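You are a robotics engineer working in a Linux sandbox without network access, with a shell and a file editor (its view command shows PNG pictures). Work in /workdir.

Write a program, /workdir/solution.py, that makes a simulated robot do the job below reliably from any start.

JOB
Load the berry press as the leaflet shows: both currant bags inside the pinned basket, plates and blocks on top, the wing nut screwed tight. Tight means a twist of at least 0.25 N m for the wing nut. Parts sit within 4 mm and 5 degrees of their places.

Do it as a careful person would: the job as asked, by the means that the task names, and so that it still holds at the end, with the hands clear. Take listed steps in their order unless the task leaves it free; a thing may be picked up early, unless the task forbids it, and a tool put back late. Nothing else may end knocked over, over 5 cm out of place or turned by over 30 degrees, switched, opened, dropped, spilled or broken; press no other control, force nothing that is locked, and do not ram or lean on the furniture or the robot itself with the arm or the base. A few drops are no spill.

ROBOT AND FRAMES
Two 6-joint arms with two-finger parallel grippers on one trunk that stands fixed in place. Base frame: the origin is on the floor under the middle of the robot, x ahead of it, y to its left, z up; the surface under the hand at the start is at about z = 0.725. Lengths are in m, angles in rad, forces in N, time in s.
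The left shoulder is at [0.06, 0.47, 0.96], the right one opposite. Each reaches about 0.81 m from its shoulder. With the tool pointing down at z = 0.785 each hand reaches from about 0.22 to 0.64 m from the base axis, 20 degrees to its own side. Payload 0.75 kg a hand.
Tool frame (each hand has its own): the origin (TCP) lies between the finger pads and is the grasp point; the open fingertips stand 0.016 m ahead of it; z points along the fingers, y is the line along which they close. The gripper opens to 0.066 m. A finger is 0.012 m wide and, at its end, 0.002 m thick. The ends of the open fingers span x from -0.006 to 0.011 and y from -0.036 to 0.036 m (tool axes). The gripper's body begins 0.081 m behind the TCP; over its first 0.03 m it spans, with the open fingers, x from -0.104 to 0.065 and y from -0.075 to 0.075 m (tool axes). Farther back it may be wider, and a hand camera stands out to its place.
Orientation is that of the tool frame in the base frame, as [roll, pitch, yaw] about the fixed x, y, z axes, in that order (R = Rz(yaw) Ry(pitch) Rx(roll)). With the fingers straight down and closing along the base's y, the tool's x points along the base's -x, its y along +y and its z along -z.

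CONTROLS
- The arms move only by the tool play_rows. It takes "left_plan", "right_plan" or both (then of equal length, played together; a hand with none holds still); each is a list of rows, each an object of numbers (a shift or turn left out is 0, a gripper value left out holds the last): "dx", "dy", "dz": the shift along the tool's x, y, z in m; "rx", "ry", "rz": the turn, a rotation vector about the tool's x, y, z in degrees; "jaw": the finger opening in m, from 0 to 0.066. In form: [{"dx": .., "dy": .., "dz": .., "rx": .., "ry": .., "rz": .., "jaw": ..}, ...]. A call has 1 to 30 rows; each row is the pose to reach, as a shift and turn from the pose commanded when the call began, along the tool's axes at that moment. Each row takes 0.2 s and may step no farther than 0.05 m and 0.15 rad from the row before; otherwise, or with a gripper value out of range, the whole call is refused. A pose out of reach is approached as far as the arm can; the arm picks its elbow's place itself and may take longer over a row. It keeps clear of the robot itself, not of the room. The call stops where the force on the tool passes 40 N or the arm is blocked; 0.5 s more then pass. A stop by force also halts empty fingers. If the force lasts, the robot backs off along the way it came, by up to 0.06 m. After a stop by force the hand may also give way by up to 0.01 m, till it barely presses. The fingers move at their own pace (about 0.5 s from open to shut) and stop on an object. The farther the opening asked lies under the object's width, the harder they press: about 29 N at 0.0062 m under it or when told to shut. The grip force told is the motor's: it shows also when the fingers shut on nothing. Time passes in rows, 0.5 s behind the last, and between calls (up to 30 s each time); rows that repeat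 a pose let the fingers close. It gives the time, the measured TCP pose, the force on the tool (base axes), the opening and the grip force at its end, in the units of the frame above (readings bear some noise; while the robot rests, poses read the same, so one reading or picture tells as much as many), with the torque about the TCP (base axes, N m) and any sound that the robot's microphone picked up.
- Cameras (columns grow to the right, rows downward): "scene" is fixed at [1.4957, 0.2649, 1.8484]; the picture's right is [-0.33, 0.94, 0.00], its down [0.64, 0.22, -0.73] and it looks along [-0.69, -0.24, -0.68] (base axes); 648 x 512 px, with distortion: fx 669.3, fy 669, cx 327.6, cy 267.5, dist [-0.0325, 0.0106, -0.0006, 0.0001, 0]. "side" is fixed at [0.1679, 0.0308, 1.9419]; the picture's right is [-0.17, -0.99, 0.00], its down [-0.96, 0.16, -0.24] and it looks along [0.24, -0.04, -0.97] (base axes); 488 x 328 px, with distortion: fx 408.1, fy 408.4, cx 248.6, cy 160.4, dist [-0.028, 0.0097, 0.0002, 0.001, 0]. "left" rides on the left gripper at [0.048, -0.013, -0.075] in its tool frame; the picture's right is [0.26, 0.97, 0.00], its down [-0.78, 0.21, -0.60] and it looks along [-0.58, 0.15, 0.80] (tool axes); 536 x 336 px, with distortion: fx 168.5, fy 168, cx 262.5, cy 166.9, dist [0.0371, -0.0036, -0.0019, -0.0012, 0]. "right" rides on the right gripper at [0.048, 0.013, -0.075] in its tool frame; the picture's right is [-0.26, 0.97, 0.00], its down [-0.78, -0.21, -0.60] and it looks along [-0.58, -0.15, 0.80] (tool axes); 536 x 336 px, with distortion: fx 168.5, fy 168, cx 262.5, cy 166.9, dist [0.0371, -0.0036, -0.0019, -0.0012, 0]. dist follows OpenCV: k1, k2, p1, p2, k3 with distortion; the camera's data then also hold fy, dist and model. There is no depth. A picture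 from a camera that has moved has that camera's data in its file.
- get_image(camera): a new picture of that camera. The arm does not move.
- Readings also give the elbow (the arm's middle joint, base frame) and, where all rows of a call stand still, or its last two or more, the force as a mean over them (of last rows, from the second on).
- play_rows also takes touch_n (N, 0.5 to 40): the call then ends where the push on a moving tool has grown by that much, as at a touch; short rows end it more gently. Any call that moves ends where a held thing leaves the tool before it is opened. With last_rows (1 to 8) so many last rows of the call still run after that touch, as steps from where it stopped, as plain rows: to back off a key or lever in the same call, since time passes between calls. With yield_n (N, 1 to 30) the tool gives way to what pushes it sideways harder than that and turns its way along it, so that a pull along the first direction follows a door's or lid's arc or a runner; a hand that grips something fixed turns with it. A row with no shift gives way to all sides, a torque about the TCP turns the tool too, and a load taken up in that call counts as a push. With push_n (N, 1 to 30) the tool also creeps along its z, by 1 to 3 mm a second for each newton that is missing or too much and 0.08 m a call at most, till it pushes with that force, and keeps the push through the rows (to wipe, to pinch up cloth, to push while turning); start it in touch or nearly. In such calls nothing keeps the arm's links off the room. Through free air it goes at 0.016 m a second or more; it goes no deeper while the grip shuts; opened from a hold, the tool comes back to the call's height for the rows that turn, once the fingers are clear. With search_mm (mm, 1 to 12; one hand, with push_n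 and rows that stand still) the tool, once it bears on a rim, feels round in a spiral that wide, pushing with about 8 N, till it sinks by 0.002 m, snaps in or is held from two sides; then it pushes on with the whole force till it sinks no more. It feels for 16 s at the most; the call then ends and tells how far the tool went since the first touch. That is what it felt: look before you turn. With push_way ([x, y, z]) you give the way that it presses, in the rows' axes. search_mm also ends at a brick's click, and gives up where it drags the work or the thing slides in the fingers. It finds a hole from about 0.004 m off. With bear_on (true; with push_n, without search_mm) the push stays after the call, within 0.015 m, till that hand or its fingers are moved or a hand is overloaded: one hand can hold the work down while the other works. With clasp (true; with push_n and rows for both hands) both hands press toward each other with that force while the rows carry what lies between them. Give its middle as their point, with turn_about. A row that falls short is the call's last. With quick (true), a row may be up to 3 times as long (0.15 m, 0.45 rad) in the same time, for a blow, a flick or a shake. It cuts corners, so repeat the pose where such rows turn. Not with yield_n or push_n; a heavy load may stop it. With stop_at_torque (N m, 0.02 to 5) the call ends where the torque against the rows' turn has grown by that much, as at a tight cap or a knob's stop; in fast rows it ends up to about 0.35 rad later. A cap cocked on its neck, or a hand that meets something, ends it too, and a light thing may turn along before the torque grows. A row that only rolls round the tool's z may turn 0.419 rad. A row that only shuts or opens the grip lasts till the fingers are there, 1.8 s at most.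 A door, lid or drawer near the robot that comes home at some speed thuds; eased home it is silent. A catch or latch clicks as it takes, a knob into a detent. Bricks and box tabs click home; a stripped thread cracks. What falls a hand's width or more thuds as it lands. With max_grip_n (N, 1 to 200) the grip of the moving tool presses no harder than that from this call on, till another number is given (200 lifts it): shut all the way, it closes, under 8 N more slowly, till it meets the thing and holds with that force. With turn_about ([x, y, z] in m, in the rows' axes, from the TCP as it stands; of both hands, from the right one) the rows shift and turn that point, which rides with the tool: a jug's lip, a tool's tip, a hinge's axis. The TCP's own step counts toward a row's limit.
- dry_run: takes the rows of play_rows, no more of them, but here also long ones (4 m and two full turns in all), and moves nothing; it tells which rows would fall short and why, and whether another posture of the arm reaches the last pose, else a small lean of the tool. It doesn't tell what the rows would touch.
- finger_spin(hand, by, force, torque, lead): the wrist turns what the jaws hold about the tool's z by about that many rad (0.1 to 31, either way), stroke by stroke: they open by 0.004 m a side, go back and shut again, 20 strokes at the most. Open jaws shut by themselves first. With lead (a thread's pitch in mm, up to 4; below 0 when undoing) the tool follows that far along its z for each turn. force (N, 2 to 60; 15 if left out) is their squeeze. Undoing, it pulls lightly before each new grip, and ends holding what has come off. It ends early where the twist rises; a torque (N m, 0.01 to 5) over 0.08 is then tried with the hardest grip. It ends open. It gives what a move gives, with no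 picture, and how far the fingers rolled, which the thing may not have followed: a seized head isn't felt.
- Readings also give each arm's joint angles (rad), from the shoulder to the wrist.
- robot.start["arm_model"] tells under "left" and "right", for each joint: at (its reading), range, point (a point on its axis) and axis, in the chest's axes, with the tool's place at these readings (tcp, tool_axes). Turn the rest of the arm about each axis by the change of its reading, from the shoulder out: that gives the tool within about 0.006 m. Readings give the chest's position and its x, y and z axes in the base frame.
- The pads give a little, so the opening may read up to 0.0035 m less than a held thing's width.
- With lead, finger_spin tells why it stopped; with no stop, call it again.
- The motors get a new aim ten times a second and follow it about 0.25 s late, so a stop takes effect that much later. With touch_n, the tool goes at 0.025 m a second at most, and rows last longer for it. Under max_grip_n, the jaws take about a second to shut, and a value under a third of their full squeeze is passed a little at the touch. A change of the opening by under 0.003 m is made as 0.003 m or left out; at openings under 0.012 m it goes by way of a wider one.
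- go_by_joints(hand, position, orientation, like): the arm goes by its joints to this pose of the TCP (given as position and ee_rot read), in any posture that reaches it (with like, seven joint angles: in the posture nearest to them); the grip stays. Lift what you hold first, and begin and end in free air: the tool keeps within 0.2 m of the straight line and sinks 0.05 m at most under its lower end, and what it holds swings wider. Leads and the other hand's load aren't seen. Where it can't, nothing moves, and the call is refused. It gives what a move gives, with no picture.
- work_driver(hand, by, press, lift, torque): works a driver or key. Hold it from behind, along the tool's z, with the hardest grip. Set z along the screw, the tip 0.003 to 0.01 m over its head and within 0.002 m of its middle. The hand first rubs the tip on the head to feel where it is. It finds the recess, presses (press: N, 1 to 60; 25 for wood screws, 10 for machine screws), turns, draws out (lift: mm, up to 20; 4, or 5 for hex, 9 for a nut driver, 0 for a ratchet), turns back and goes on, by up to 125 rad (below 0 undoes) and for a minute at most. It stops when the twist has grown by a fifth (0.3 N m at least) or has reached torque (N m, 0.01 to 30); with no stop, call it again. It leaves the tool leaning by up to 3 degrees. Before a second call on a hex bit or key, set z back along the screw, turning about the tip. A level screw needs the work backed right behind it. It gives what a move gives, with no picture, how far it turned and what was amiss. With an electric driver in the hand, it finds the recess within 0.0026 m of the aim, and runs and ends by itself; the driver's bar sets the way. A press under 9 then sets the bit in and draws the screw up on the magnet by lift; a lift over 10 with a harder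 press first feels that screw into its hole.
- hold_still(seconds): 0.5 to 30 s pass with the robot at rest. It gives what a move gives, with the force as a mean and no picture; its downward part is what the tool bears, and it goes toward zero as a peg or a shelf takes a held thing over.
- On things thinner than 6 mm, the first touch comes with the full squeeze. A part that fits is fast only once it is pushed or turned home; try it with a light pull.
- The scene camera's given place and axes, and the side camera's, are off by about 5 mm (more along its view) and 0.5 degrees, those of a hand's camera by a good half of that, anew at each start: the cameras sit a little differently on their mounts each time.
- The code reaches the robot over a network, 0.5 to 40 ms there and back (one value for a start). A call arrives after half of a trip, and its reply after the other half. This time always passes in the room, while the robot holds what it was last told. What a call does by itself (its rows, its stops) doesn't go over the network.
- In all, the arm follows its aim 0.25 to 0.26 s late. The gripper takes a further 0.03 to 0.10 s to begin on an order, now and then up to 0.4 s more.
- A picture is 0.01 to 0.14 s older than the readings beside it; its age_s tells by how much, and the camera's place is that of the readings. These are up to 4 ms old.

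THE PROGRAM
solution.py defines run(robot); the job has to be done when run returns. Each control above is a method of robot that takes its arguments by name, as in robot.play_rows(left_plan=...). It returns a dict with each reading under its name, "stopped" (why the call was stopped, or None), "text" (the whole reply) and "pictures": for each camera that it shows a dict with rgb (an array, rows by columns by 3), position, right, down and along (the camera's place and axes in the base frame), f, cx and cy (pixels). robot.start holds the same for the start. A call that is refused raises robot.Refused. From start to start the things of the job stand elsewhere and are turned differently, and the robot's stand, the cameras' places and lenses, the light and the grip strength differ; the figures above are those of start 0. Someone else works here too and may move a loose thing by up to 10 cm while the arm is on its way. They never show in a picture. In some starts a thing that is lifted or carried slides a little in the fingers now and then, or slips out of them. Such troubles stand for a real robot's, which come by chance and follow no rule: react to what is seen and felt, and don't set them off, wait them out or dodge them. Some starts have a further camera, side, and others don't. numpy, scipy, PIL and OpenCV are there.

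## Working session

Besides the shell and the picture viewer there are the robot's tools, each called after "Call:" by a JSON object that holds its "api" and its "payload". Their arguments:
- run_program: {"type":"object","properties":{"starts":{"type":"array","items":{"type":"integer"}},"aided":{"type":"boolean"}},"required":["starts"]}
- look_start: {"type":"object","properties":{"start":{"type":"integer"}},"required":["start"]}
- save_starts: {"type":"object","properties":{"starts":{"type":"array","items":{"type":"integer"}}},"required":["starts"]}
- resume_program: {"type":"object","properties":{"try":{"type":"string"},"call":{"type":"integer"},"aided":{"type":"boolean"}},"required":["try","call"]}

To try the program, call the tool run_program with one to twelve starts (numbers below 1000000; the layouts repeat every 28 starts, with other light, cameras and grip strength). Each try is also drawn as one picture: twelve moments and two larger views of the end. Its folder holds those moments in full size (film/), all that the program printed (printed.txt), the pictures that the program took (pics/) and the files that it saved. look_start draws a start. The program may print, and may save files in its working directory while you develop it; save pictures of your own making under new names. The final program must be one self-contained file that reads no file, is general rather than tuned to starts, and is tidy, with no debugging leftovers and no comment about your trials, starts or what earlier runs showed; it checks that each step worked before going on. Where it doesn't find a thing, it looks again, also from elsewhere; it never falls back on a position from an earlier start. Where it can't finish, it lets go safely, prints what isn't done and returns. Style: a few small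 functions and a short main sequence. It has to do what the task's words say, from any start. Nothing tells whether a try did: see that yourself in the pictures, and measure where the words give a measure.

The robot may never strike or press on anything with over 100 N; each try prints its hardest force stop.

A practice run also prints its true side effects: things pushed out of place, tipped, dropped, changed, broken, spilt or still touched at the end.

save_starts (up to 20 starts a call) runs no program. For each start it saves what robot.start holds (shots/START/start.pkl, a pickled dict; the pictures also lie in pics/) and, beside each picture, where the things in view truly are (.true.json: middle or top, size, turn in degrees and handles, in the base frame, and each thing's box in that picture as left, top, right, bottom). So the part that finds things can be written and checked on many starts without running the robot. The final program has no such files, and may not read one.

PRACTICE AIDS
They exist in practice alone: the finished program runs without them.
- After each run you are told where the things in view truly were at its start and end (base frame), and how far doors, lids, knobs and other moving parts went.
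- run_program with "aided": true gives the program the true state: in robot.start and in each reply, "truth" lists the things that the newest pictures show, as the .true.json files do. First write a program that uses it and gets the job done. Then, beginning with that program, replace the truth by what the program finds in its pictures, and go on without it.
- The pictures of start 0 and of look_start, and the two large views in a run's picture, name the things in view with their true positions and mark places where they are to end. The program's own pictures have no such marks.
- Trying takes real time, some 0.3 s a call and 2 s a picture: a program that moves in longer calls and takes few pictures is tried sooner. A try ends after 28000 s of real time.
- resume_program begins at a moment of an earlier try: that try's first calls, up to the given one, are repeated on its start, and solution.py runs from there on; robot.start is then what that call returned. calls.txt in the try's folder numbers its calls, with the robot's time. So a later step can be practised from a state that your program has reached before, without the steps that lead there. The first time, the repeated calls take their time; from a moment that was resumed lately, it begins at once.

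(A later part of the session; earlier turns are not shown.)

Call:
{"api": "run_program", "payload": {"starts": [180,181,182,183,184,185,186,187,188,189,190,191], "aided": true}}

```text
start 180: the program ran to its end; ended at 1596 s after 675 calls; force stops 0; side effects: none; picture: runs/028_start180/film.png
truly, at the start (base frame, m): berry press middle [0.488, -0.038, 0.812], turned -89.0 degrees; black-banded basket half middle [0.549, 0.217, 0.775], turned -92.0 degrees; green-banded basket half middle [0.438, 0.183, 0.775], turned -95.0 degrees; currant bag middle [0.585, -0.272, 0.761], turned -80.0 degrees; pressing plate middle [0.626, -0.449, 0.742], turned -94.0 degrees; pressing block middle [0.388, -0.41, 0.737], turned -46.0 degrees; locking pin middle [0.309, 0.315, 0.733], turned -84.0 degrees; currant bag middle [0.477, -0.224, 0.761], turned -31.0 degrees; pressing plate middle [0.479, -0.371, 0.742], turned 89.0 degrees; pressing block middle [0.361, -0.21, 0.737], turned -170.0 degrees; locking pin middle [0.324, 0.151, 0.733], turned -11.0 degrees; wing nut middle [0.69, 0.302, 0.745], turned -148.0 degrees; pin holder middle [0.44, 0.335, 0.742], turned 0.0 degrees
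truly, at the end (base frame, m): berry press middle [0.388, -0.025, 0.812], turned -97.0 degrees; black-banded basket half middle [0.426, -0.029, 0.809], turned -98.0 degrees; green-banded basket half middle [0.369, -0.022, 0.809], turned 82.0 degrees; currant bag middle [0.43, -0.029, 0.795], turned -97.0 degrees; pressing plate middle [0.429, -0.03, 0.848], turned -98.0 degrees; pressing block middle [0.396, -0.046, 0.871], turned 82.0 degrees; locking pin middle [0.387, -0.101, 0.848], turned 79.0 degrees; currant bag middle [0.367, -0.024, 0.795], turned 82.0 degrees; pressing plate middle [0.367, -0.021, 0.848], turned 82.0 degrees; pressing block middle [0.4, -0.006, 0.871], turned 83.0 degrees; locking pin middle [0.408, 0.051, 0.848], turned -12.0 degrees; wing nut middle [0.397, -0.027, 0.902], turned 85.0 degrees; pin holder middle [0.44, 0.335, 0.742], turned 0.0 degrees
[37] The bag sits badly and is taken again.
[177] Trying again: the right arm was stopped: stopped in row 14 (right hand): the held thing left the tool; the commanded pose is now the measured one

start 181: the program ran to its end; ended at 1431 s after 608 calls; force stops 0; side effects: none; picture: runs/028_start181/film.png
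truly, at the start (base frame, m): berry press middle [0.448, -0.031, 0.812], turned -91.0 degrees; black-banded basket half middle [0.529, 0.175, 0.775], turned -90.0 degrees; green-banded basket half middle [0.347, 0.167, 0.775], turned 31.0 degrees; currant bag middle [0.537, -0.21, 0.761], turned -79.0 degrees; pressing plate middle [0.588, -0.402, 0.742], turned 58.0 degrees; pressing block middle [0.301, -0.209, 0.737], turned -114.0 degrees; locking pin middle [0.258, 0.371, 0.733], turned -176.0 degrees; currant bag middle [0.404, -0.279, 0.761], turned -66.0 degrees; pressing plate middle [0.413, -0.515, 0.742], turned 112.0 degrees; pressing block middle [0.283, -0.367, 0.737], turned -102.0 degrees; locking pin middle [0.57, 0.307, 0.733], turned 5.0 degrees; wing nut middle [0.653, 0.312, 0.745], turned 157.0 degrees; pin holder middle [0.39, 0.335, 0.742], turned 0.0 degrees; leaflet middle [0.722, -0.022, 0.858], turned -83.0 degrees
truly, at the end (base frame, m): berry press middle [0.392, 0.009, 0.812], turned -86.0 degrees; black-banded basket half middle [0.43, 0.011, 0.809], turned -87.0 degrees; green-banded basket half middle [0.373, 0.008, 0.809], turned 93.0 degrees; currant bag middle [0.37, 0.008, 0.795], turned 93.0 degrees; pressing plate middle [0.371, 0.01, 0.848], turned 93.0 degrees; pressing block middle [0.399, 0.031, 0.871], turned 92.0 degrees; locking pin middle [0.406, -0.067, 0.848], turned 58.0 degrees; currant bag middle [0.433, 0.012, 0.795], turned -87.0 degrees; pressing plate middle [0.432, 0.011, 0.848], turned -87.0 degrees; pressing block middle [0.404, -0.01, 0.871], turned 92.0 degrees; locking pin middle [0.398, 0.086, 0.848], turned -4.0 degrees; wing nut middle [0.402, 0.01, 0.902], turned 116.0 degrees; pin holder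 middle [0.39, 0.335, 0.742], turned 0.0 degrees
[49] Trying again: the black is not where it was

start 182: the program ran to its end; ended at 1693 s after 726 calls; force stops 0; side effects: none; picture: runs/028_start182/film.png
truly, at the start (base frame, m): berry press middle [0.562, 0.017, 0.812], turned -90.0 degrees; black-banded basket half middle [0.586, 0.233, 0.775], turned 159.0 degrees; green-banded basket half middle [0.38, 0.243, 0.775], turned 47.0 degrees; currant bag middle [0.573, -0.212, 0.761], turned -72.0 degrees; pressing plate middle [0.411, -0.372, 0.742], turned -74.0 degrees; pressing block middle [0.371, -0.042, 0.737], turned -76.0 degrees; locking pin middle [0.608, 0.419, 0.733], turned 64.0 degrees; currant bag middle [0.716, -0.399, 0.761], turned 48.0 degrees; pressing plate middle [0.578, -0.395, 0.742], turned -60.0 degrees; pressing block middle [0.467, -0.199, 0.737], turned 147.0 degrees; locking pin middle [0.595, 0.369, 0.733], turned 85.0 degrees; wing nut middle [0.37, 0.427, 0.745], turned 64.0 degrees; pin holder middle [0.49, 0.385, 0.742], turned 0.0 degrees
truly, at the end (base frame, m): berry press middle [0.399, 0.005, 0.812], turned -79.0 degrees; black-banded basket half middle [0.436, 0.014, 0.809], turned -79.0 degrees; green-banded basket half middle [0.38, 0.002, 0.809], turned 101.0 degrees; currant bag middle [0.441, 0.017, 0.795], turned -77.0 degrees; pressing plate middle [0.378, 0.0, 0.848], turned 101.0 degrees; pressing block middle [0.404, 0.028, 0.871], turned 104.0 degrees; locking pin middle [0.423, -0.068, 0.848], turned 98.0 degrees; currant bag middle [0.379, 0.002, 0.795], turned 101.0 degrees; pressing plate middle [0.44, 0.015, 0.848], turned -78.0 degrees; pressing block middle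 [0.412, -0.013, 0.871], turned 103.0 degrees; locking pin middle [0.393, 0.083, 0.848], turned -12.0 degrees; wing nut middle [0.409, 0.007, 0.902], turned 80.0 degrees; pin holder middle [0.49, 0.385, 0.742], turned 0.0 degrees
[194] Trying again: the right arm was stopped: stopped in row 5 (right hand): the held thing left the tool; the commanded pose is now the measured one

start 183: the program ran to its end; ended at 1646 s after 702 calls; force stops 0; side effects: none; picture: runs/028_start183/film.png
truly, at the start (base frame, m): berry press middle [0.58, -0.087, 0.812], turned 10.0 degrees; black-banded basket half middle [0.683, 0.161, 0.775], turned -5.0 degrees; green-banded basket half middle [0.476, 0.146, 0.775], turned 60.0 degrees; currant bag middle [0.593, -0.318, 0.761], turned -121.0 degrees; pressing plate middle [0.447, -0.489, 0.742], turned -57.0 degrees; pressing block middle [0.414, -0.308, 0.737], turned -14.0 degrees; locking pin middle [0.588, 0.387, 0.733], turned -111.0 degrees; currant bag middle [0.5, -0.293, 0.761], turned -96.0 degrees; pressing plate middle [0.726, -0.448, 0.742], turned -80.0 degrees; pressing block middle [0.638, -0.502, 0.737], turned 145.0 degrees; locking pin middle [0.434, 0.28, 0.733], turned 49.0 degrees; wing nut middle [0.682, 0.289, 0.745], turned -90.0 degrees; pin holder middle [0.54, 0.285, 0.742], turned 0.0 degrees
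truly, at the end (base frame, m): berry press middle [0.455, -0.09, 0.812], turned -16.0 degrees; black-banded basket half middle [0.465, -0.052, 0.809], turned -15.0 degrees; green-banded basket half middle [0.45, -0.108, 0.809], turned 165.0 degrees; currant bag middle [0.447, -0.109, 0.795], turned 165.0 degrees; pressing plate middle [0.45, -0.11, 0.848], turned 165.0 degrees; pressing block middle [0.477, -0.084, 0.871], turned 167.0 degrees; locking pin middle [0.383, -0.06, 0.848], turned 66.0 degrees; currant bag middle [0.465, -0.048, 0.795], turned -16.0 degrees; pressing plate middle [0.465, -0.048, 0.848], turned -15.0 degrees; pressing block middle [0.437, -0.074, 0.871], turned 167.0 degrees; locking pin middle [0.531, -0.1, 0.848], turned 151.0 degrees; wing nut middle [0.458, -0.081, 0.902], turned -128.0 degrees; pin holder middle [0.546, 0.286, 0.742], turned 1.0 degrees
[16] Trying again: the press is not where it was
[98] Trying again: the fingers did not get round the pin
[119] Trying again: the fingers did not get round the pin

start 184: the program ran to its end; ended at 759 s after 325 calls; force stops 0; side effects: none; picture: runs/028_start184/film.png
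truly, at the start (base frame, m): berry press middle [0.564, 0.034, 0.812], turned -92.0 degrees; black-banded basket half middle [0.624, 0.284, 0.775], turned -103.0 degrees; green-banded basket half middle [0.42, 0.309, 0.775], turned 150.0 degrees; currant bag middle [0.599, -0.182, 0.761], turned 71.0 degrees; pressing plate middle [0.612, -0.312, 0.742], turned 7.0 degrees; pressing block middle [0.403, 0.058, 0.737], turned 161.0 degrees; locking pin middle [0.412, 0.183, 0.733], turned 3.0 degrees; currant bag middle [0.434, -0.151, 0.761], turned 76.0 degrees; pressing plate middle [0.457, -0.326, 0.742], turned -111.0 degrees; pressing block middle [0.333, -0.244, 0.737], turned -114.0 degrees; locking pin middle [0.687, 0.328, 0.733], turned 7.0 degrees; wing nut middle [0.544, 0.505, 0.745], turned -106.0 degrees; pin holder middle [0.44, 0.435, 0.742], turned 0.0 degrees
truly, at the end (base frame, m): berry press middle [0.386, 0.005, 0.812], turned -81.0 degrees; black-banded basket half middle [0.423, 0.011, 0.809], turned -81.0 degrees; green-banded basket half middle [0.367, 0.0, 0.809], turned 100.0 degrees; currant bag middle [0.427, 0.012, 0.795], turned -80.0 degrees; pressing plate middle [0.612, -0.312, 0.742], turned 7.0 degrees; pressing block middle [0.348, 0.179, 0.737], turned 120.0 degrees; locking pin middle [0.409, 0.25, 0.733], turned -180.0 degrees; currant bag middle [0.364, 0.002, 0.795], turned 100.0 degrees; pressing plate middle [0.457, -0.326, 0.742], turned -111.0 degrees; pressing block middle [0.333, -0.244, 0.737], turned -114.0 degrees; locking pin middle [0.687, 0.328, 0.733], turned 7.0 degrees; wing nut middle [0.544, 0.505, 0.745], turned -106.0 degrees; pin holder middle [0.44, 0.435, 0.742], turned 0.0 degrees
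[126] Trying again: the left arm was stopped: it strayed
[126] Trying again: the left arm was stopped: it strayed
[126] Trying again: the left arm was stopped: it strayed
[126] Trying again: the left arm was stopped: it strayed
[126] Trying again: the left arm was stopped: it strayed
[126] Trying again: the left arm was stopped: it strayed
[126] Trying again: the left arm was stopped: it strayed
[126] Not done: the left arm was stopped: it strayed. Still to go in: pin, pin, plate, plate, block, block, nut. Nut tight: False.

start 185: the program ran to its end; ended at 840 s after 290 calls; force stops 0; side effects: none; picture: runs/028_start185/film.png
truly, at the start (base frame, m): berry press middle [0.401, -0.1, 0.812], turned -90.0 degrees; black-banded basket half middle [0.426, 0.116, 0.775], turned -135.0 degrees; green-banded basket half middle [0.509, 0.375, 0.775], turned -89.0 degrees; currant bag middle [0.272, -0.329, 0.761], turned 39.0 degrees; pressing plate middle [0.563, -0.437, 0.742], turned -141.0 degrees; pressing block middle [0.225, -0.109, 0.737], turned -35.0 degrees; locking pin middle [0.252, 0.264, 0.733], turned -38.0 degrees; currant bag middle [0.453, -0.3, 0.761], turned -167.0 degrees; pressing plate middle [0.371, -0.474, 0.742], turned -150.0 degrees; pressing block middle [0.235, -0.488, 0.737], turned 43.0 degrees; locking pin middle [0.4, 0.368, 0.733], turned 168.0 degrees; wing nut middle [0.652, 0.211, 0.745], turned 96.0 degrees; leaflet middle [0.686, -0.103, 0.858], turned -92.0 degrees; pin holder middle [0.34, 0.285, 0.742], turned 0.0 degrees
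truly, at the end (base frame, m): berry press middle [0.37, -0.061, 0.812], turned -89.0 degrees; black-banded basket half middle [0.426, 0.116, 0.775], turned -135.0 degrees; green-banded basket half middle [0.509, 0.375, 0.775], turned -89.0 degrees; currant bag middle [0.415, -0.059, 0.795], turned -88.0 degrees; pressing plate middle [0.563, -0.437, 0.742], turned -141.0 degrees; pressing block middle [0.23, -0.175, 0.737], turned -40.0 degrees; locking pin middle [0.252, 0.264, 0.733], turned -38.0 degrees; currant bag middle [0.498, -0.292, 0.748], turned 172.0 degrees; pressing plate middle [0.371, -0.474, 0.742], turned -150.0 degrees; pressing block middle [0.235, -0.488, 0.737], turned 43.0 degrees; locking pin middle [0.4, 0.368, 0.733], turned 168.0 degrees; wing nut middle [0.652, 0.211, 0.745], turned 96.0 degrees; pin holder middle [0.34, 0.285, 0.742], turned 0.0 degrees
[37] Trying again: the right arm was stopped: stopped in row 14 (right hand): the held thing left the tool; the commanded pose is now the measured one
[43] Trying again: the bag is not where it was
[124] Not done: the bag is not to be found. Still to go in: bag, black, green, pin, pin, plate, plate, block, block, nut. Nut tight: False.

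start 186: the program ran to its end; ended at 1650 s after 694 calls; force stops 0; side effects: none; picture: runs/028_start186/film.png
truly, at the start (base frame, m): berry press middle [0.488, -0.091, 0.812], turned -101.0 degrees; black-banded basket half middle [0.556, 0.358, 0.775], turned 102.0 degrees; green-banded basket half middle [0.422, 0.138, 0.775], turned 8.0 degrees; currant bag middle [0.516, -0.3, 0.761], turned 7.0 degrees; pressing plate middle [0.745, -0.404, 0.742], turned 143.0 degrees; pressing block middle [0.297, -0.239, 0.737], turned 18.0 degrees; locking pin middle [0.58, 0.141, 0.733], turned 37.0 degrees; currant bag middle [0.301, -0.072, 0.761], turned -95.0 degrees; pressing plate middle [0.587, -0.422, 0.742], turned 117.0 degrees; pressing block middle [0.373, -0.4, 0.737], turned -124.0 degrees; locking pin middle [0.332, 0.292, 0.733], turned -19.0 degrees; wing nut middle [0.265, 0.175, 0.745], turned -45.0 degrees; pin holder middle [0.391, 0.285, 0.742], turned 1.0 degrees
truly, at the end (base frame, m): berry press middle [0.387, -0.019, 0.812], turned -114.0 degrees; black-banded basket half middle [0.423, -0.035, 0.809], turned -113.0 degrees; green-banded basket half middle [0.37, -0.011, 0.809], turned 66.0 degrees; currant bag middle [0.426, -0.035, 0.795], turned -113.0 degrees; pressing plate middle [0.369, -0.009, 0.848], turned 66.0 degrees; pressing block middle [0.388, -0.041, 0.871], turned 66.0 degrees; locking pin middle [0.426, 0.047, 0.848], turned 3.0 degrees; currant bag middle [0.366, -0.009, 0.795], turned 65.0 degrees; pressing plate middle [0.426, -0.036, 0.848], turned -114.0 degrees; pressing block middle [0.404, -0.002, 0.871], turned 66.0 degrees; locking pin middle [0.366, -0.093, 0.848],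 turned 31.0 degrees; wing nut middle [0.396, -0.023, 0.902], turned 51.0 degrees; pin holder middle [0.391, 0.285, 0.742], turned 1.0 degrees
[116] Trying again: the pin has shifted
[158] Trying again: the right arm was stopped: stopped in row 12 (right hand): the held thing left the tool; the commanded pose is now the measured one

start 187: the program ran to its end; ended at 1744 s after 721 calls; force stops 0; side effects: none; picture: runs/028_start187/film.png
truly, at the start (base frame, m): berry press middle [0.558, 0.007, 0.812], turned -84.0 degrees; black-banded basket half middle [0.547, 0.259, 0.775], turned -90.0 degrees; green-banded basket half middle [0.38, 0.299, 0.775], turned -1.0 degrees; currant bag middle [0.485, -0.196, 0.761], turned -151.0 degrees; pressing plate middle [0.635, -0.39, 0.742], turned 40.0 degrees; pressing block middle [0.354, 0.048, 0.737], turned -160.0 degrees; locking pin middle [0.679, 0.354, 0.733], turned -90.0 degrees; currant bag middle [0.306, -0.05, 0.761], turned 161.0 degrees; pressing plate middle [0.37, -0.352, 0.742], turned 121.0 degrees; pressing block middle [0.336, -0.177, 0.737], turned -33.0 degrees; locking pin middle [0.432, 0.2, 0.733], turned -64.0 degrees; wing nut middle [0.697, 0.482, 0.745], turned -82.0 degrees; pin holder middle [0.44, 0.385, 0.742], turned 0.0 degrees
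truly, at the end (base frame, m): berry press middle [0.376, 0.002, 0.812], turned -115.0 degrees; black-banded basket half middle [0.412, -0.013, 0.809], turned -114.0 degrees; green-banded basket half middle [0.359, 0.009, 0.809], turned 66.0 degrees; currant bag middle [0.415, -0.015, 0.795], turned -114.0 degrees; pressing plate middle [0.358, 0.011, 0.848], turned 65.0 degrees; pressing block middle [0.378, -0.022, 0.871], turned 66.0 degrees; locking pin middle [0.354, -0.072, 0.848], turned 44.0 degrees; currant bag middle [0.355, 0.012, 0.795], turned 65.0 degrees; pressing plate middle [0.415, -0.015, 0.848], turned -115.0 degrees; pressing block middle [0.393, 0.018, 0.871], turned -113.0 degrees; locking pin middle [0.416, 0.068, 0.848], turned -33.0 degrees; wing nut middle [0.385, -0.002, 0.902], turned 173.0 degrees; pin holder middle [0.44, 0.385, 0.742], turned 0.0 degrees

start 188: the program ran to its end; ended at 1430 s after 600 calls; force stops 0; side effects: none; picture: runs/028_start188/film.png
truly, at the start (base frame, m): berry press middle [0.496, -0.006, 0.812], turned -96.0 degrees; black-banded basket half middle [0.405, 0.199, 0.775], turned 149.0 degrees; green-banded basket half middle [0.457, 0.514, 0.775], turned 150.0 degrees; currant bag middle [0.567, -0.236, 0.761], turned -133.0 degrees; pressing plate middle [0.578, -0.425, 0.742], turned 58.0 degrees; pressing block middle [0.316, -0.194, 0.737], turned -145.0 degrees; locking pin middle [0.272, 0.207, 0.733], turned -159.0 degrees; currant bag middle [0.441, -0.177, 0.761], turned 26.0 degrees; pressing plate middle [0.434, -0.377, 0.742], turned 80.0 degrees; pressing block middle [0.398, -0.271, 0.737], turned -101.0 degrees; locking pin middle [0.603, 0.169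, 0.733], turned -70.0 degrees; wing nut middle [0.636, 0.388, 0.745], turned -63.0 degrees
truly, at the end (base frame, m): berry press middle [0.387, -0.014, 0.812], turned -110.0 degrees; black-banded basket half middle [0.423, -0.027, 0.809], turned -110.0 degrees; green-banded basket half middle [0.37, -0.008, 0.809], turned 70.0 degrees; currant bag middle [0.427, -0.027, 0.795], turned -109.0 degrees; pressing plate middle [0.368, -0.005, 0.848], turned 69.0 degrees; pressing block middle [0.389, -0.035, 0.871], turned -110.0 degrees; locking pin middle [0.37, -0.089, 0.848], turned 55.0 degrees; currant bag middle [0.366, -0.007, 0.795], turned 71.0 degrees; pressing plate middle [0.426, -0.027, 0.848], turned -110.0 degrees; pressing block middle [0.404, 0.003, 0.871], turned 70.0 degrees; locking pin middle [0.422, 0.055, 0.848], turned -27.0 degrees; wing nut middle [0.396, -0.018, 0.902], turned -151.0 degrees; pin holder middle [0.39, 0.385, 0.742], turned 0.0 degrees

start 189: the program ran to its end; ended at 1077 s after 397 calls; force stops 0; side effects: none; picture: runs/028_start189/film.png
truly, at the start (base frame, m): berry press middle [0.397, -0.037, 0.812], turned -88.0 degrees; black-banded basket half middle [0.25, 0.188, 0.775], turned 82.0 degrees; green-banded basket half middle [0.436, 0.196, 0.775], turned -9.0 degrees; currant bag middle [0.548, -0.389, 0.761], turned -88.0 degrees; pressing plate middle [0.377, -0.217, 0.742], turned -52.0 degrees; pressing block middle [0.251, -0.197, 0.737], turned 145.0 degrees; locking pin middle [0.359, 0.119, 0.733], turned -90.0 degrees; currant bag middle [0.353, -0.343, 0.761], turned -159.0 degrees; pressing plate middle [0.29, -0.469, 0.742], turned 75.0 degrees; pressing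 block middle [0.444, -0.366, 0.737], turned -180.0 degrees; locking pin middle [0.317, 0.316, 0.754], turned -155.0 degrees; wing nut middle [0.493, 0.332, 0.745], turned -118.0 degrees; pin holder middle [0.278, 0.356, 0.742], turned -23.0 degrees
truly, at the end (base frame, m): berry press middle [0.397, -0.037, 0.812], turned -88.0 degrees; black-banded basket half middle [0.434, -0.03, 0.819], turned -76.0 degrees; green-banded basket half middle [0.346, -0.042, 0.821], turned 82.0 degrees; currant bag middle [0.442, -0.027, 0.798], turned -75.0 degrees; pressing plate middle [0.377, -0.217, 0.742], turned -52.0 degrees; pressing block middle [0.251, -0.197, 0.737], turned 145.0 degrees; locking pin middle [0.404, 0.136, 0.733], turned 140.0 degrees; currant bag middle [0.355, -0.047, 0.801], turned 84.0 degrees; pressing plate middle [0.29, -0.469, 0.742], turned 75.0 degrees; pressing block middle [0.444, -0.366, 0.737], turned -180.0 degrees; locking pin middle [0.357, 0.041, 0.858], turned 41.0 degrees; wing nut middle [0.493, 0.332, 0.745], turned -118.0 degrees; pin holder middle [0.278, 0.356, 0.742], turned -23.0 degrees
[56] Trying again: the green is not where it was
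[98] Trying again: the pin is not in its place
[100] Trying again: the green is not in its place
[169] Not done: the green is not to be found. Still to go in: green, pin, pin, plate, plate, block, block, nut. Nut tight: False.

start 190: the program ran to its end; ended at 1419 s after 620 calls; force stops 0; side effects: none; picture: runs/028_start190/film.png
truly, at the start (base frame, m): berry press middle [0.434, -0.092, 0.812], turned -87.0 degrees; black-banded basket half middle [0.535, 0.141, 0.775], turned -88.0 degrees; green-banded basket half middle [0.426, 0.131, 0.775], turned 89.0 degrees; currant bag middle [0.534, -0.309, 0.761], turned -94.0 degrees; pressing plate middle [0.661, -0.463, 0.742], turned -167.0 degrees; pressing block middle [0.319, -0.298, 0.737], turned -16.0 degrees; locking pin middle [0.264, 0.093, 0.733], turned -6.0 degrees; currant bag middle [0.441, -0.294, 0.761], turned 53.0 degrees; pressing plate middle [0.452, -0.486, 0.742], turned 74.0 degrees; pressing block middle [0.632, -0.305, 0.737], turned 64.0 degrees; locking pin middle [0.296, 0.19, 0.733], turned -4.0 degrees; wing nut middle [0.607, 0.315, 0.745], turned 166.0 degrees; pin holder middle [0.39, 0.285, 0.742], turned 0.0 degrees
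truly, at the end (base frame, m): berry press middle [0.365, -0.044, 0.812], turned -96.0 degrees; black-banded basket half middle [0.403, -0.047, 0.809], turned -96.0 degrees; green-banded basket half middle [0.346, -0.042, 0.809], turned 84.0 degrees; currant bag middle [0.406, -0.049, 0.795], turned -96.0 degrees; pressing plate middle [0.407, -0.047, 0.848], turned -96.0 degrees; pressing block middle [0.373, -0.064, 0.871], turned 85.0 degrees; locking pin middle [0.367, -0.121, 0.848], turned 79.0 degrees; currant bag middle [0.342, -0.042, 0.795], turned 84.0 degrees; pressing plate middle [0.343, -0.041, 0.848], turned 84.0 degrees; pressing block middle [0.375, -0.024, 0.871], turned 85.0 degrees; locking pin middle [0.382, 0.032, 0.848], turned -30.0 degrees; wing nut middle [0.374, -0.045, 0.902], turned 67.0 degrees; pin holder middle [0.39, 0.285, 0.742], turned 0.0 degrees

start 191: the program ran to its end; ended at 1557 s after 707 calls; force stops 3, the hardest at 54 N; side effects: none; picture: runs/028_start191/film.png
truly, at the start (base frame, m): berry press middle [0.471, -0.009, 0.812], turned -87.0 degrees; black-banded basket half middle [0.591, 0.241, 0.775], turned -76.0 degrees; green-banded basket half middle [0.345, 0.218, 0.775], turned 145.0 degrees; currant bag middle [0.691, -0.283, 0.761], turned 41.0 degrees; pressing plate middle [0.513, -0.382, 0.742], turned 13.0 degrees; pressing block middle [0.281, -0.091, 0.737], turned 157.0 degrees; locking pin middle [0.29, 0.366, 0.733], turned 129.0 degrees; currant bag middle [0.442, -0.21, 0.761], turned 81.0 degrees; pressing plate middle [0.56, -0.227, 0.742], turned 175.0 degrees; pressing block middle [0.332, -0.353, 0.737], turned -109.0 degrees; locking pin middle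 [0.71, 0.356, 0.733], turned -75.0 degrees; wing nut middle [0.506, 0.397, 0.745], turned -95.0 degrees
truly, at the end (base frame, m): berry press middle [0.378, 0.029, 0.812], turned -83.0 degrees; black-banded basket half middle [0.417, 0.034, 0.809], turned -83.0 degrees; green-banded basket half middle [0.359, 0.027, 0.809], turned 97.0 degrees; currant bag middle [0.356, 0.027, 0.795], turned 95.0 degrees; pressing plate middle [0.356, 0.027, 0.848], turned 97.0 degrees; pressing block middle [0.385, 0.051, 0.871], turned -83.0 degrees; locking pin middle [0.397, -0.046, 0.848], turned 79.0 degrees; currant bag middle [0.42, 0.035, 0.795], turned -83.0 degrees; pressing plate middle [0.42, 0.034, 0.848], turned -84.0 degrees; pressing block middle [0.392, 0.01, 0.871], turned 97.0 degrees; locking pin middle [0.379, 0.107, 0.848], turned -2.0 degrees; wing nut middle [0.388, 0.03, 0.902], turned 81.0 degrees; pin holder middle [0.39, 0.385, 0.742], turned 0.0 degrees
[38] The bag sits badly and is taken again.
[51] The bag sits badly and is taken again.
[121] Trying again: the left arm was stopped: stopped in row 1 (left hand): the force on the tool passed its limit at 54 N (the readings are from after the stop); the commanded pose is now the measured one
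[121] Trying again: the left arm was stopped: stopped in row 1 (left hand): the force on the tool passed its limit at 51 N (the readings are from after the stop); the commanded pose is now the measured one
[121] Trying again: the left arm was stopped: stopped in row 1 (left hand): the force on the tool passed its limit at 52 N (the readings are from after the stop); the commanded pose is now the measured one
```

```bash
cd /workdir; W=200 ./lg 028_start189 14 60 full
```

```text
 14 r [ 565 -187 286] w66.0 bag:.67 blo:.75
 15 l [248 189 251] w66.0 bla:.48 gre:.56 hol:.67 pin:.58 pin:.57
survey press(-5.9 -0.4 0.5 0.0 0.0 120.5) black(-4.0 -0.9 0.0 0.0 -0.0 -0.2) green(-6.2 -2.3 -0.0 0.1 0.0 -0.5) bag(-6.0 0.1 -0.0 -0.0 -0.0 -0.3) bag(-5.8 -0.8 -0.0 -0.0 -0.0 -0.2) holder(-5.6 -0.6 -0
>> install c34 
>> fetch_press c34 
 16 r [370 -38 283] w66.0 pre:.63 bag:.61 pla:.63
>> orient c37 
 17 l [272 -35 252] w66.0 pre:.50 bla:.55 pla:.68 pin:.59
 press (-5.9 -0.5 0.5 0.0 0.0 0.3)
 18 r [ 547 -388 207] w66.0 bag:.63
>> take c43 bag right cost 1.4 seat (0, 0) contact [18. 29.53 58. ] toolz [-0.42, 0.03, -0.91] spare 0.016 rough False
 19 r [ 537 -417 116] w59.0 bag:.64 blo:.74
 20 r [ 541 -415 87] w59.0 bag:.60 blo:.74
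 21 r [ 537 -417 88] w42.4 *bag:.49 blo:.71 hand (-0.2 -0.7 0.3 0.1 -1.3 -0.4)
>> lower c51 
 22 r [443 -65 186] w42.1 pre:.48 *bag:.45 pla:.67 pin:.54 hand (-0.2 -0.8 0.3 0.1 -1.3 -0.3) goal (10.6 -3.2 86.4 -0.6 0.6 -0.1)
 23 r [434 -63 125] w42.1 pre:.51 *bag:.44 pla:.68 hand (-0.1 -0.9 0.3 0.1 -1.3 -0.3) goal (1.6 -2.5 24.9 -0.6 0.2 0.3)
 24 r [432 -62 112] w42.1 pre:.52 *bag:.45 pla:.71 hand (-0.2 -0.9 0.3 0.1 -1.3 -0.3) goal (-0.1 -1.0 11.8 -0.3 0.3 0.1)
 25 r [432 -62 99] w42.1 pre:.50 *bag:.46 hand (-0.1 -1.0 0.3 0.1 -1.4 -0.3) goal (0.5 -0.0 -0.5 0.1 -0.0 -0.3)
>> let_go c59 
 26 r [432 -62 149] w52.0 pre:.50 bag:.57 pla:.70 pin:.57
>> install c62 
>> correction c62 
 27 r [408 -66 244] w66.0 pre:.45 bag:.63 pla:.67
 28 r [392 -43 247] w66.0 pre:.56 bag:.57 pin:.61
 seat bag 0 .44 est(0.2 1.6 32.8 0.3 -0.1 0.7) true(-0.4 2.1 34.5 0.0 0.0 2.0) tilt 0
 29 r [ 356 -337 210] w66.0 bag:.54 pla:.74 pla:.68 blo:.72
>> take c69 bag right cost 1.8 seat (1, 0) contact [-18. 29.53 58. ] toolz [0.42, 0.03, -0.91] spare 0.016 rough False
 30 r [ 371 -331 119] w59.0 bag:.63 pla:.62 blo:.72 blo:.73
 31 r [ 370 -332 84] w59.0 bag:.61 blo:.70
 32 r [ 370 -331 92] w42.9 *bag:.64 blo:.70 hand (-0.4 0.8 -1.3 -0.2 -1.2 -0.1)
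>> lower c77 
 33 r [357 -64 188] w42.4 pre:.47 bag:.67 *bag:.43 pla:.65 hand (-0.4 0.8 -1.3 -0.2 -1.2 -0.1) goal (-14.7 -2.3 88.4 -0.6 0.5 -0.3)
 34 r [369 -64 126] w42.4 pre:.46 bag:.50 *bag:.44 pla:.69 hand (-0.4 0.9 -1.3 -0.2 -1.3 -0.1) goal (-2.3 -1.9 27.0 -0.3 0.0 0.2)
 35 r [371 -64 111] w42.4 pre:.49 bag:.47 *bag:.41 pla:.67 hand (-0.4 0.9 -1.3 -0.2 -1.3 -0.1) goal (-0.3 -1.1 11.7 -0.3 -0.0 0.1)
 36 r [371 -63 98] w42.4 pre:.44 bag:.33 *bag:.41 pla:.68 hand (-0.4 0.9 -1.3 -0.2 -1.3 -0.1) goal (-0.2 0.6 -0.7 0.2 0.0 0.0)
>> let_go c86 
 37 r [372 -62 148] w48.6 pre:.44 bag:.54 bag:.52 pla:.69
>> install c89 
>> correction c89 
 38 r [407 -65 247] w65.5 pre:.47 bag:.53 bag:.33 pla:.68
 39 r [392 -44 250] w65.5 pre:.50 bag:.55 bag:.52 pin:.65
 seat bag 0 .61 est(1.1 1.6 33.0 -0.2 -1.5 0.5) true(-0.4 2.1 34.5 0.0 0.0 2.0) tilt 0
 seat bag 1 .50 est(-0.5 -0.5 32.1 -0.2 0.4 178.4) true(0.3 -1.0 34.5 0.0 0.0 178.0) tilt 0
 40 l [246 191 260] w66.0 bla:.48 gre:.55 hol:.64 pin:.57 pin:.56
>> take c97 black left cost 0.4 seat (0, 0) contact [-15.99 58.87 86. ] toolz [0.33, 0.09, -0.94] spare 0.016 rough False
 41 l [212 171 143] w23.7 bla:.55 pin:.55
 42 l [213 170 113] w23.7 bla:.52
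 43 l [213 169 121] w8.3 *bla:.58 hand (0.7 0.8 -0.4 -0.6 1.1 0.8)
>> lower c105 
 44 l [460 -9 233] w8.3 pre:.44 *bla:.47 bag:.48 hand (0.7 0.8 -0.4 -0.6 1.1 0.8) goal (2.7 3.6 104.8 0.8 0.4 -0.1)
 45 l [457 -9 203] w8.3 pre:.41 *bla:.47 bag:.43 hand (0.7 0.8 -0.4 -0.6 1.1 0.8) goal (-1.1 4.5 74.5 0.9 0.7 -0.1)
 46 l [458 -12 210] w8.3 pre:.41 *bla:.47 bag:.44 blo:.72 hand (0.7 0.8 -0.4 -0.6 1.1 0.8) goal (1.2 0.1 81.0 0.1 -0.0 -0.0)
 47 l [457 -12 190] w8.3 pre:.41 *bla:.45 bag:.42 hand (0.7 0.8 -0.4 -0.6 1.1 0.8) goal (-0.5 0.2 61.2 0.1 0.1 -0.2)
 48 l [457 -11 164] w8.3 pre:.43 *bla:.47 bag:.57 hand (0.7 0.8 -0.4 -0.6 1.1 0.8) goal (-0.4 1.9 35.1 0.6 0.4 0.2)
 49 l [458 -9 136] w8.3 pre:.45 *bla:.47 bag:.55 hand (0.7 0.8 -0.4 -0.6 1.1 0.8) goal (0.6 3.4 7.8 0.7 0.5 0.2)
 50 l [460 -12 128] w8.3 pre:.45 *bla:.44 bag:.54 hand (0.7 0.8 -0.4 -0.6 1.1 0.8) goal (2.5 -0.6 -0.1 -0.3 -0.0 -0.0)
 51 l [458 -12 128] w8.3 pre:.46 *bla:.46 bag:.55 hand (0.7 0.8 -0.4 -0.6 1.1 0.8) goal (0.9 -0.1 -0.3 -0.3 -0.2 -0.1)
>> let_go c122 
 52 l [456 -12 179] w30.2 pre:.45 bla:.50 bag:.45 pla:.69 pin:.62
>> install c125 
>> correction c125 
 53 l [376 -11 247] w66.0 pre:.47 bla:.52 bag:.42 bag:.55 pla:.68
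 54 l [385 -6 245] w66.0 pre:.41 bla:.54 bag:.47 bag:.57 pin:.55
 seat black 0 .25 est(-0.6 0.6 33.5 0.4 -0.1 0.2) true(-0.2 1.6 34.5 0.0 0.0 1.0) tilt 0
 55 l [442 201 263] w66.0 gre:.47 nut:.69
>> take c132 green left cost 0.0 seat (1, 0) contact [ 0. 61. 86.] toolz [-0.09, 0.0, -1.0] spare 0.016 rough False
 56 l [440 226 147] w23.9 gre:.01 nut:.60
PRINT Trying again: the green is not where it was
>> recover c134 
>> let_go c134 
>> install c136 
>> correction c136 
 57 l [377 -10 244] w66.0 pre:.47 bla:.50 bag:.44 bag:.55 pla:.69
 58 l [383 -5 244] w66.0 pre:.41 bla:.55 bag:.48 bag:.58 pin:.58
 seat black 0 .25 est(-0.4 0.4 33.9 0.3 -0.1 0.2) true(-0.2 1.6 34.5 0.0 0.0 1.0) tilt 0
 59 l [444 201 250] w66.0 gre:.52 nut:.64
 60 l [510 231 263] w66.0 gre:.48 nut:.64
>> take c144 green left cost 0.3 seat (1, 0) contact [-15.99 58.87 86. ] toolz [-0.17, -0.05, -0.98] spare 0.016 rough False
```

```bash
cd /workdir; W=200 ./lg 028_start184 118 130 full | head -50; tail -22 runs/028_start184/calls.txt | cut -c1-200; tail -12 runs/028_start184/forces.txt
```

```text
118 l [336 -7 130] w8.5 pre:.40 *gre:.42 bag:.48 hand (0.2 1.2 -1.2 -0.3 0.2 0.1) goal (-0.7 -0.8 0.4 -0.0 -0.3 -0.1)
119 l [337 -8 130] w8.5 pre:.40 *gre:.47 bag:.49 hand (1.1 0.7 -1.4 -0.1 0.5 -0.4) goal (-0.7 -1.2 0.4 0.1 0.1 0.3)
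>> let_go c272 
120 l [338 -7 178] w30.4 pre:.38 gre:.47 bag:.39
>> install c275 
>> correction c275 
121 l [390 15 251] w66.0 pre:.39 bla:.49 gre:.51 bag:.41 bag:.36 blo:.75
122 l [406 39 248] w66.0 pre:.28 bla:.43 gre:.35 bag:.37 bag:.47 blo:.75 pin:.49
 seat green 1 .45 est(0.7 -0.3 33.6 -0.4 0.2 -179.4) true(1.5 -2.1 34.5 -0.0 -0.0 -179.0) tilt 0
123 l [425 161 169] w66.0 blo:.74 pin:.67
>> take c282 pin left cost 2.9 seat None contact [ 0. 0. 51.] toolz [-0.0, -0.98, 0.17] spare 0.016 rough True
124 l [417 167 70] w32.0 blo:.74 pin:.58
125 l [415 169 36] w32.0 blo:.75 pin:.53
126 l [415 167 48] w14.7 blo:.79 *pin:.35 hand (-0.9 0.6 0.5 -0.5 -0.2 0.2)
>> lower c290 
PRINT Trying again: the left arm was stopped: it strayed
>> recover c293 
>> lower c293 
PRINT Trying again: the left arm was stopped: it strayed
>> recover c296 
>> lower c296 
PRINT Trying again: the left arm was stopped: it strayed
>> recover c299 
>> lower c299 
PRINT Trying again: the left arm was stopped: it strayed
>> recover c302 
>> lower c302 
PRINT Trying again: the left arm was stopped: it strayed
>> recover c305 
>> lower c305 
PRINT Trying again: the left arm was stopped: it strayed
>> recover c308 
>> lower c308 
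PRINT Trying again: the left arm was stopped: it strayed
>> recover c311 
>> lower c311 
PRINT Not done: the left arm was stopped: it strayed. Still to go in: pin, pin, plate, plate, block, block, nut. Nut tight: False.
>> recover c314 
>> lower c314 
127 l [409 264 49] w14.7 *pin:.25 hand (-0.9 0.6 0.5 -0.5 -0.2 0.2) goal (-0.4 -1.9 30.6 -0.2 -0.2 -0.1)
128 l [410 265 30] w14.7 *pin:.24 hand (-0.9 0.6 0.5 -0.5 -0.2 0.2) goal (0.6 -0.4 10.6 0.2 -0.2 -0.1)
129 l [410 265 19] w14.7 *pin:.24 hand (-0.9 0.6 0.5 -0.5 -0.2 0.2) goal (0.7 -0.7 -0.2 0.0 -0.3 -0.1)
>> let_go c321 
END 1167s
304 716.1 s play_rows
305 716.9 s go_by_joints
306 719.4 s play_rows
307 720.5 s play_rows
308 721.3 s go_by_joints
309 723.8 s play_rows
310 724.7 s play_rows
311 725.5 s go_by_joints
312 728.0 s play_rows
313 728.9 s play_rows
314 729.7 s go_by_joints
315 737.6 s play_rows
316 744.1 s play_rows
317 744.2 s get_image
318 746.1 s play_rows
319 746.1 s get_image
320 747.7 s play_rows
321 747.7 s get_image
322 749.3 s play_rows
323 751.0 s play_rows
324 756.7 s play_rows
325 758.8 s play_rows
309 126 [ 8 -4 -5]
310 126 [ 8 -4 -6]
312 126 [ 8 -5 -6]
313 126 [ 8 -4 -5]
315 126 [ 1  0 -6]
316 126 [ 1 -1 -6]
318 127 [-6  2  3]
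320 128 [-6  5  6]
322 129 [-3  1  4]
323 129 [ 5 -5 -4]
324 129 [ 7 -2  2]
325 129 [-1  0  2]
```

```bash
cd /workdir; W=200 ./lg 028_start189 60 101 full
```

```text
 60 l [510 231 263] w66.0 gre:.48 nut:.64
>> take c144 green left cost 0.3 seat (1, 0) contact [-15.99 58.87 86. ] toolz [-0.17, -0.05, -0.98] spare 0.016 rough False
 61 l [483 255 148] w23.9 gre:.51 nut:.66
 62 l [486 255 116] w23.9 gre:.49 nut:.67
 63 l [484 255 120] w7.8 *gre:.46 nut:.66 hand (1.4 0.6 -2.2 -0.5 0.1 -1.9)
>> lower c153 
 64 l [337 -56 236] w7.8 pre:.45 *gre:.48 bag:.42 blo:.78 hand (2.4 0.4 -2.0 -0.4 0.4 -2.5) goal (-5.6 0.8 106.1 0.7 0.3 -0.3)
 65 l [341 -55 208] w7.8 pre:.44 *gre:.45 bag:.28 blo:.75 hand (2.4 0.4 -2.0 -0.4 0.4 -2.5) goal (-1.6 1.0 78.0 0.2 0.2 -0.5)
 66 l [342 -55 209] w7.8 pre:.45 *gre:.46 bag:.25 blo:.78 hand (2.4 0.4 -2.0 -0.4 0.4 -2.5) goal (-0.4 1.8 79.6 0.3 0.3 -0.4)
 67 l [343 -55 189] w7.8 pre:.48 *gre:.44 bag:.14 blo:.78 hand (2.4 0.4 -2.0 -0.4 0.4 -2.5) goal (0.2 1.2 59.3 0.2 0.1 -0.6)
 68 l [342 -56 170] w7.8 pre:.49 *gre:.44 bag:.25 blo:.77 hand (2.4 0.4 -2.0 -0.4 0.4 -2.5) goal (-0.6 0.1 41.0 0.1 -0.0 -0.5)
 69 l [341 -56 148] w7.8 pre:.46 *gre:.44 bag:.31 hand (2.4 0.4 -2.0 -0.4 0.4 -2.5) goal (-1.5 0.2 18.7 0.0 -0.0 -0.3)
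 70 l [341 -57 130] w7.8 pre:.45 *gre:.42 bag:.35 hand (2.4 0.4 -2.0 -0.4 0.4 -2.5) goal (-1.1 -0.8 0.3 -0.1 -0.2 -0.1)
 71 l [341 -57 130] w7.8 pre:.45 *gre:.42 bag:.36 hand (2.4 0.4 -2.0 -0.4 0.4 -2.5) goal (-1.0 -1.1 0.0 -0.2 -0.0 -0.1)
>> let_go c170 
 72 l [343 -55 177] w29.9 pre:.47 gre:.47 bag:.37 blo:.77
>> install c173 
>> correction c173 
 73 l [378 -11 248] w65.8 pre:.44 bla:.45 gre:.49 bag:.40 bag:.49 pla:.68
 74 l [383 -5 245] w65.8 pre:.34 bla:.50 gre:.50 bag:.43 bag:.54 pin:.61
 seat green 1 .34 est(0.3 -0.9 33.6 -0.2 0.2 -179.9) true(-0.2 -2.5 34.5 -0.0 -0.0 -179.0) tilt 0
 75 l [317 318 212] w65.8 hol:.77 nut:.63 pin:.58 pin:.58
>> take c179 pin left cost 1.4 seat (1, 0) contact [ 0. 0. 52.] toolz [-0.0, -0.26, -0.97] spare 0.016 rough False
 76 l [300 321 111] w32.0 hol:.56 pin:.60
 77 l [301 320 78] w32.0 hol:.54 pin:.49
 78 l [301 318 91] w14.3 hol:.46 *pin:.41 hand (-2.2 1.1 1.3 -1.1 -0.3 -0.0)
>> gauge_pin c188 
 79 l [395 38 273] w14.3 pre:.48 bag:.52 bag:.68 *pin:.41 hand (-2.2 1.1 1.2 -1.1 -0.3 0.0)
 80 l [394 38 249] w14.3 pre:.52 bag:.48 bag:.67 *pin:.53 hand (-1.7 0.7 1.8 -0.5 -1.7 0.1)
 81 l [397 40 226] w14.3 pre:.53 bag:.47 *pin:.44 hand (-1.7 0.7 1.8 -0.5 -1.7 0.1)
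>> lower c196 
 82 l [397 39 201] w14.3 pre:.54 bag:.67 pin:.68 *pin:.44 hand (-1.7 0.7 1.8 -0.5 -1.7 0.2) goal (-0.2 -0.7 44.4 -0.2 0.1 0.5)
 83 l [398 40 189] w14.3 pre:.56 pin:.66 *pin:.47 hand (-1.7 0.7 1.8 -0.5 -1.7 0.1) goal (0.6 0.5 32.6 0.1 0.1 -0.1)
 84 l [398 39 173] w14.3 pre:.53 pin:.66 *pin:.43 hand (-1.7 0.7 1.8 -0.5 -1.7 0.1) goal (0.8 0.3 17.4 0.1 0.1 0.1)
 85 l [400 40 159] w14.3 pre:.54 pin:.63 *pin:.48 hand (-1.7 0.7 1.8 -0.5 -1.7 0.2) goal (2.9 0.5 2.9 -0.1 -0.7 0.1)
>> let_go c204 
 86 l [395 39 202] w36.4 pre:.54 bag:.66 pin:.65 pin:.66
>> install c207 
>> correction c207 
 87 l [375 -13 248] w66.0 pre:.42 bla:.45 gre:.48 bag:.40 bag:.50 pla:.70 pin:.56
 88 l [383 -5 246] w66.0 pre:.33 bla:.48 gre:.47 bag:.43 bag:.57 pin:.60 pin:.60
 seat pin 1 .37 est(-77.5 1.4 92.9 1.2 -2.8 178.7) true(-77.7 -0.8 92.5 0.0 0.0 135.0) tilt 0
 89 l [345 118 167] w66.0 pin:.71
>> take c213 pin left cost 3.0 seat None contact [ 0. 0. 51.] toolz [-0.0, -1.0, -0.0] spare 0.016 rough True
 90 l [335 118 70] w32.0 pin:.56
 91 l [336 118 38] w32.0 pin:.45
 92 l [338 117 47] w14.6 *pin:.39 hand (1.8 1.2 1.0 -0.3 0.3 -0.1)
>> lower c221 
 93 l [407 147 50] w14.6 *pin:.35 hand (1.8 1.2 1.0 -0.3 0.3 -0.1) goal (0.7 0.2 30.5 -0.0 0.3 -0.1)
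 94 l [407 148 30] w14.6 *pin:.35 hand (1.8 1.2 1.0 -0.3 0.3 -0.1) goal (0.8 0.6 10.9 -0.1 0.3 -0.1)
 95 l [407 148 20] w14.6 *pin:.37 hand (1.8 1.2 1.0 -0.3 0.3 -0.1) goal (1.3 0.7 0.5 -0.3 0.1 -0.1)
>> let_go c228 
 96 l [406 146 67] w36.7 pin:.54
>> install c231 
>> correction c231 
 97 l [377 -14 246] w65.5 pre:.21 bla:.17 gre:.03 bag:.22 bag:.05 pla:.41 pin:.01
 98 l [385 -6 245] w65.5 pre:.14 bla:.18 gre:.04 bag:.23 bag:.07 pin:.00
PRINT Trying again: the pin is not in its place
>> recover c236 
>> let_go c236 
>> install c238 
>> correction c238 
 99 l [376 -12 245] w65.5 pre:.23 bla:.20 gre:.04 bag:.22 bag:.08 pla:.38
100 l [384 -6 245] w65.5 pre:.15 bla:.17 gre:.05 bag:.20 bag:.07
PRINT Trying again: the green is not in its place
>> recover c242 
>> let_go c242 
>> install c244 
>> correction c244 
101 l [377 -13 245] w65.5 pre:.21 bla:.16 bag:.24 bag:.06 pla:.38
```

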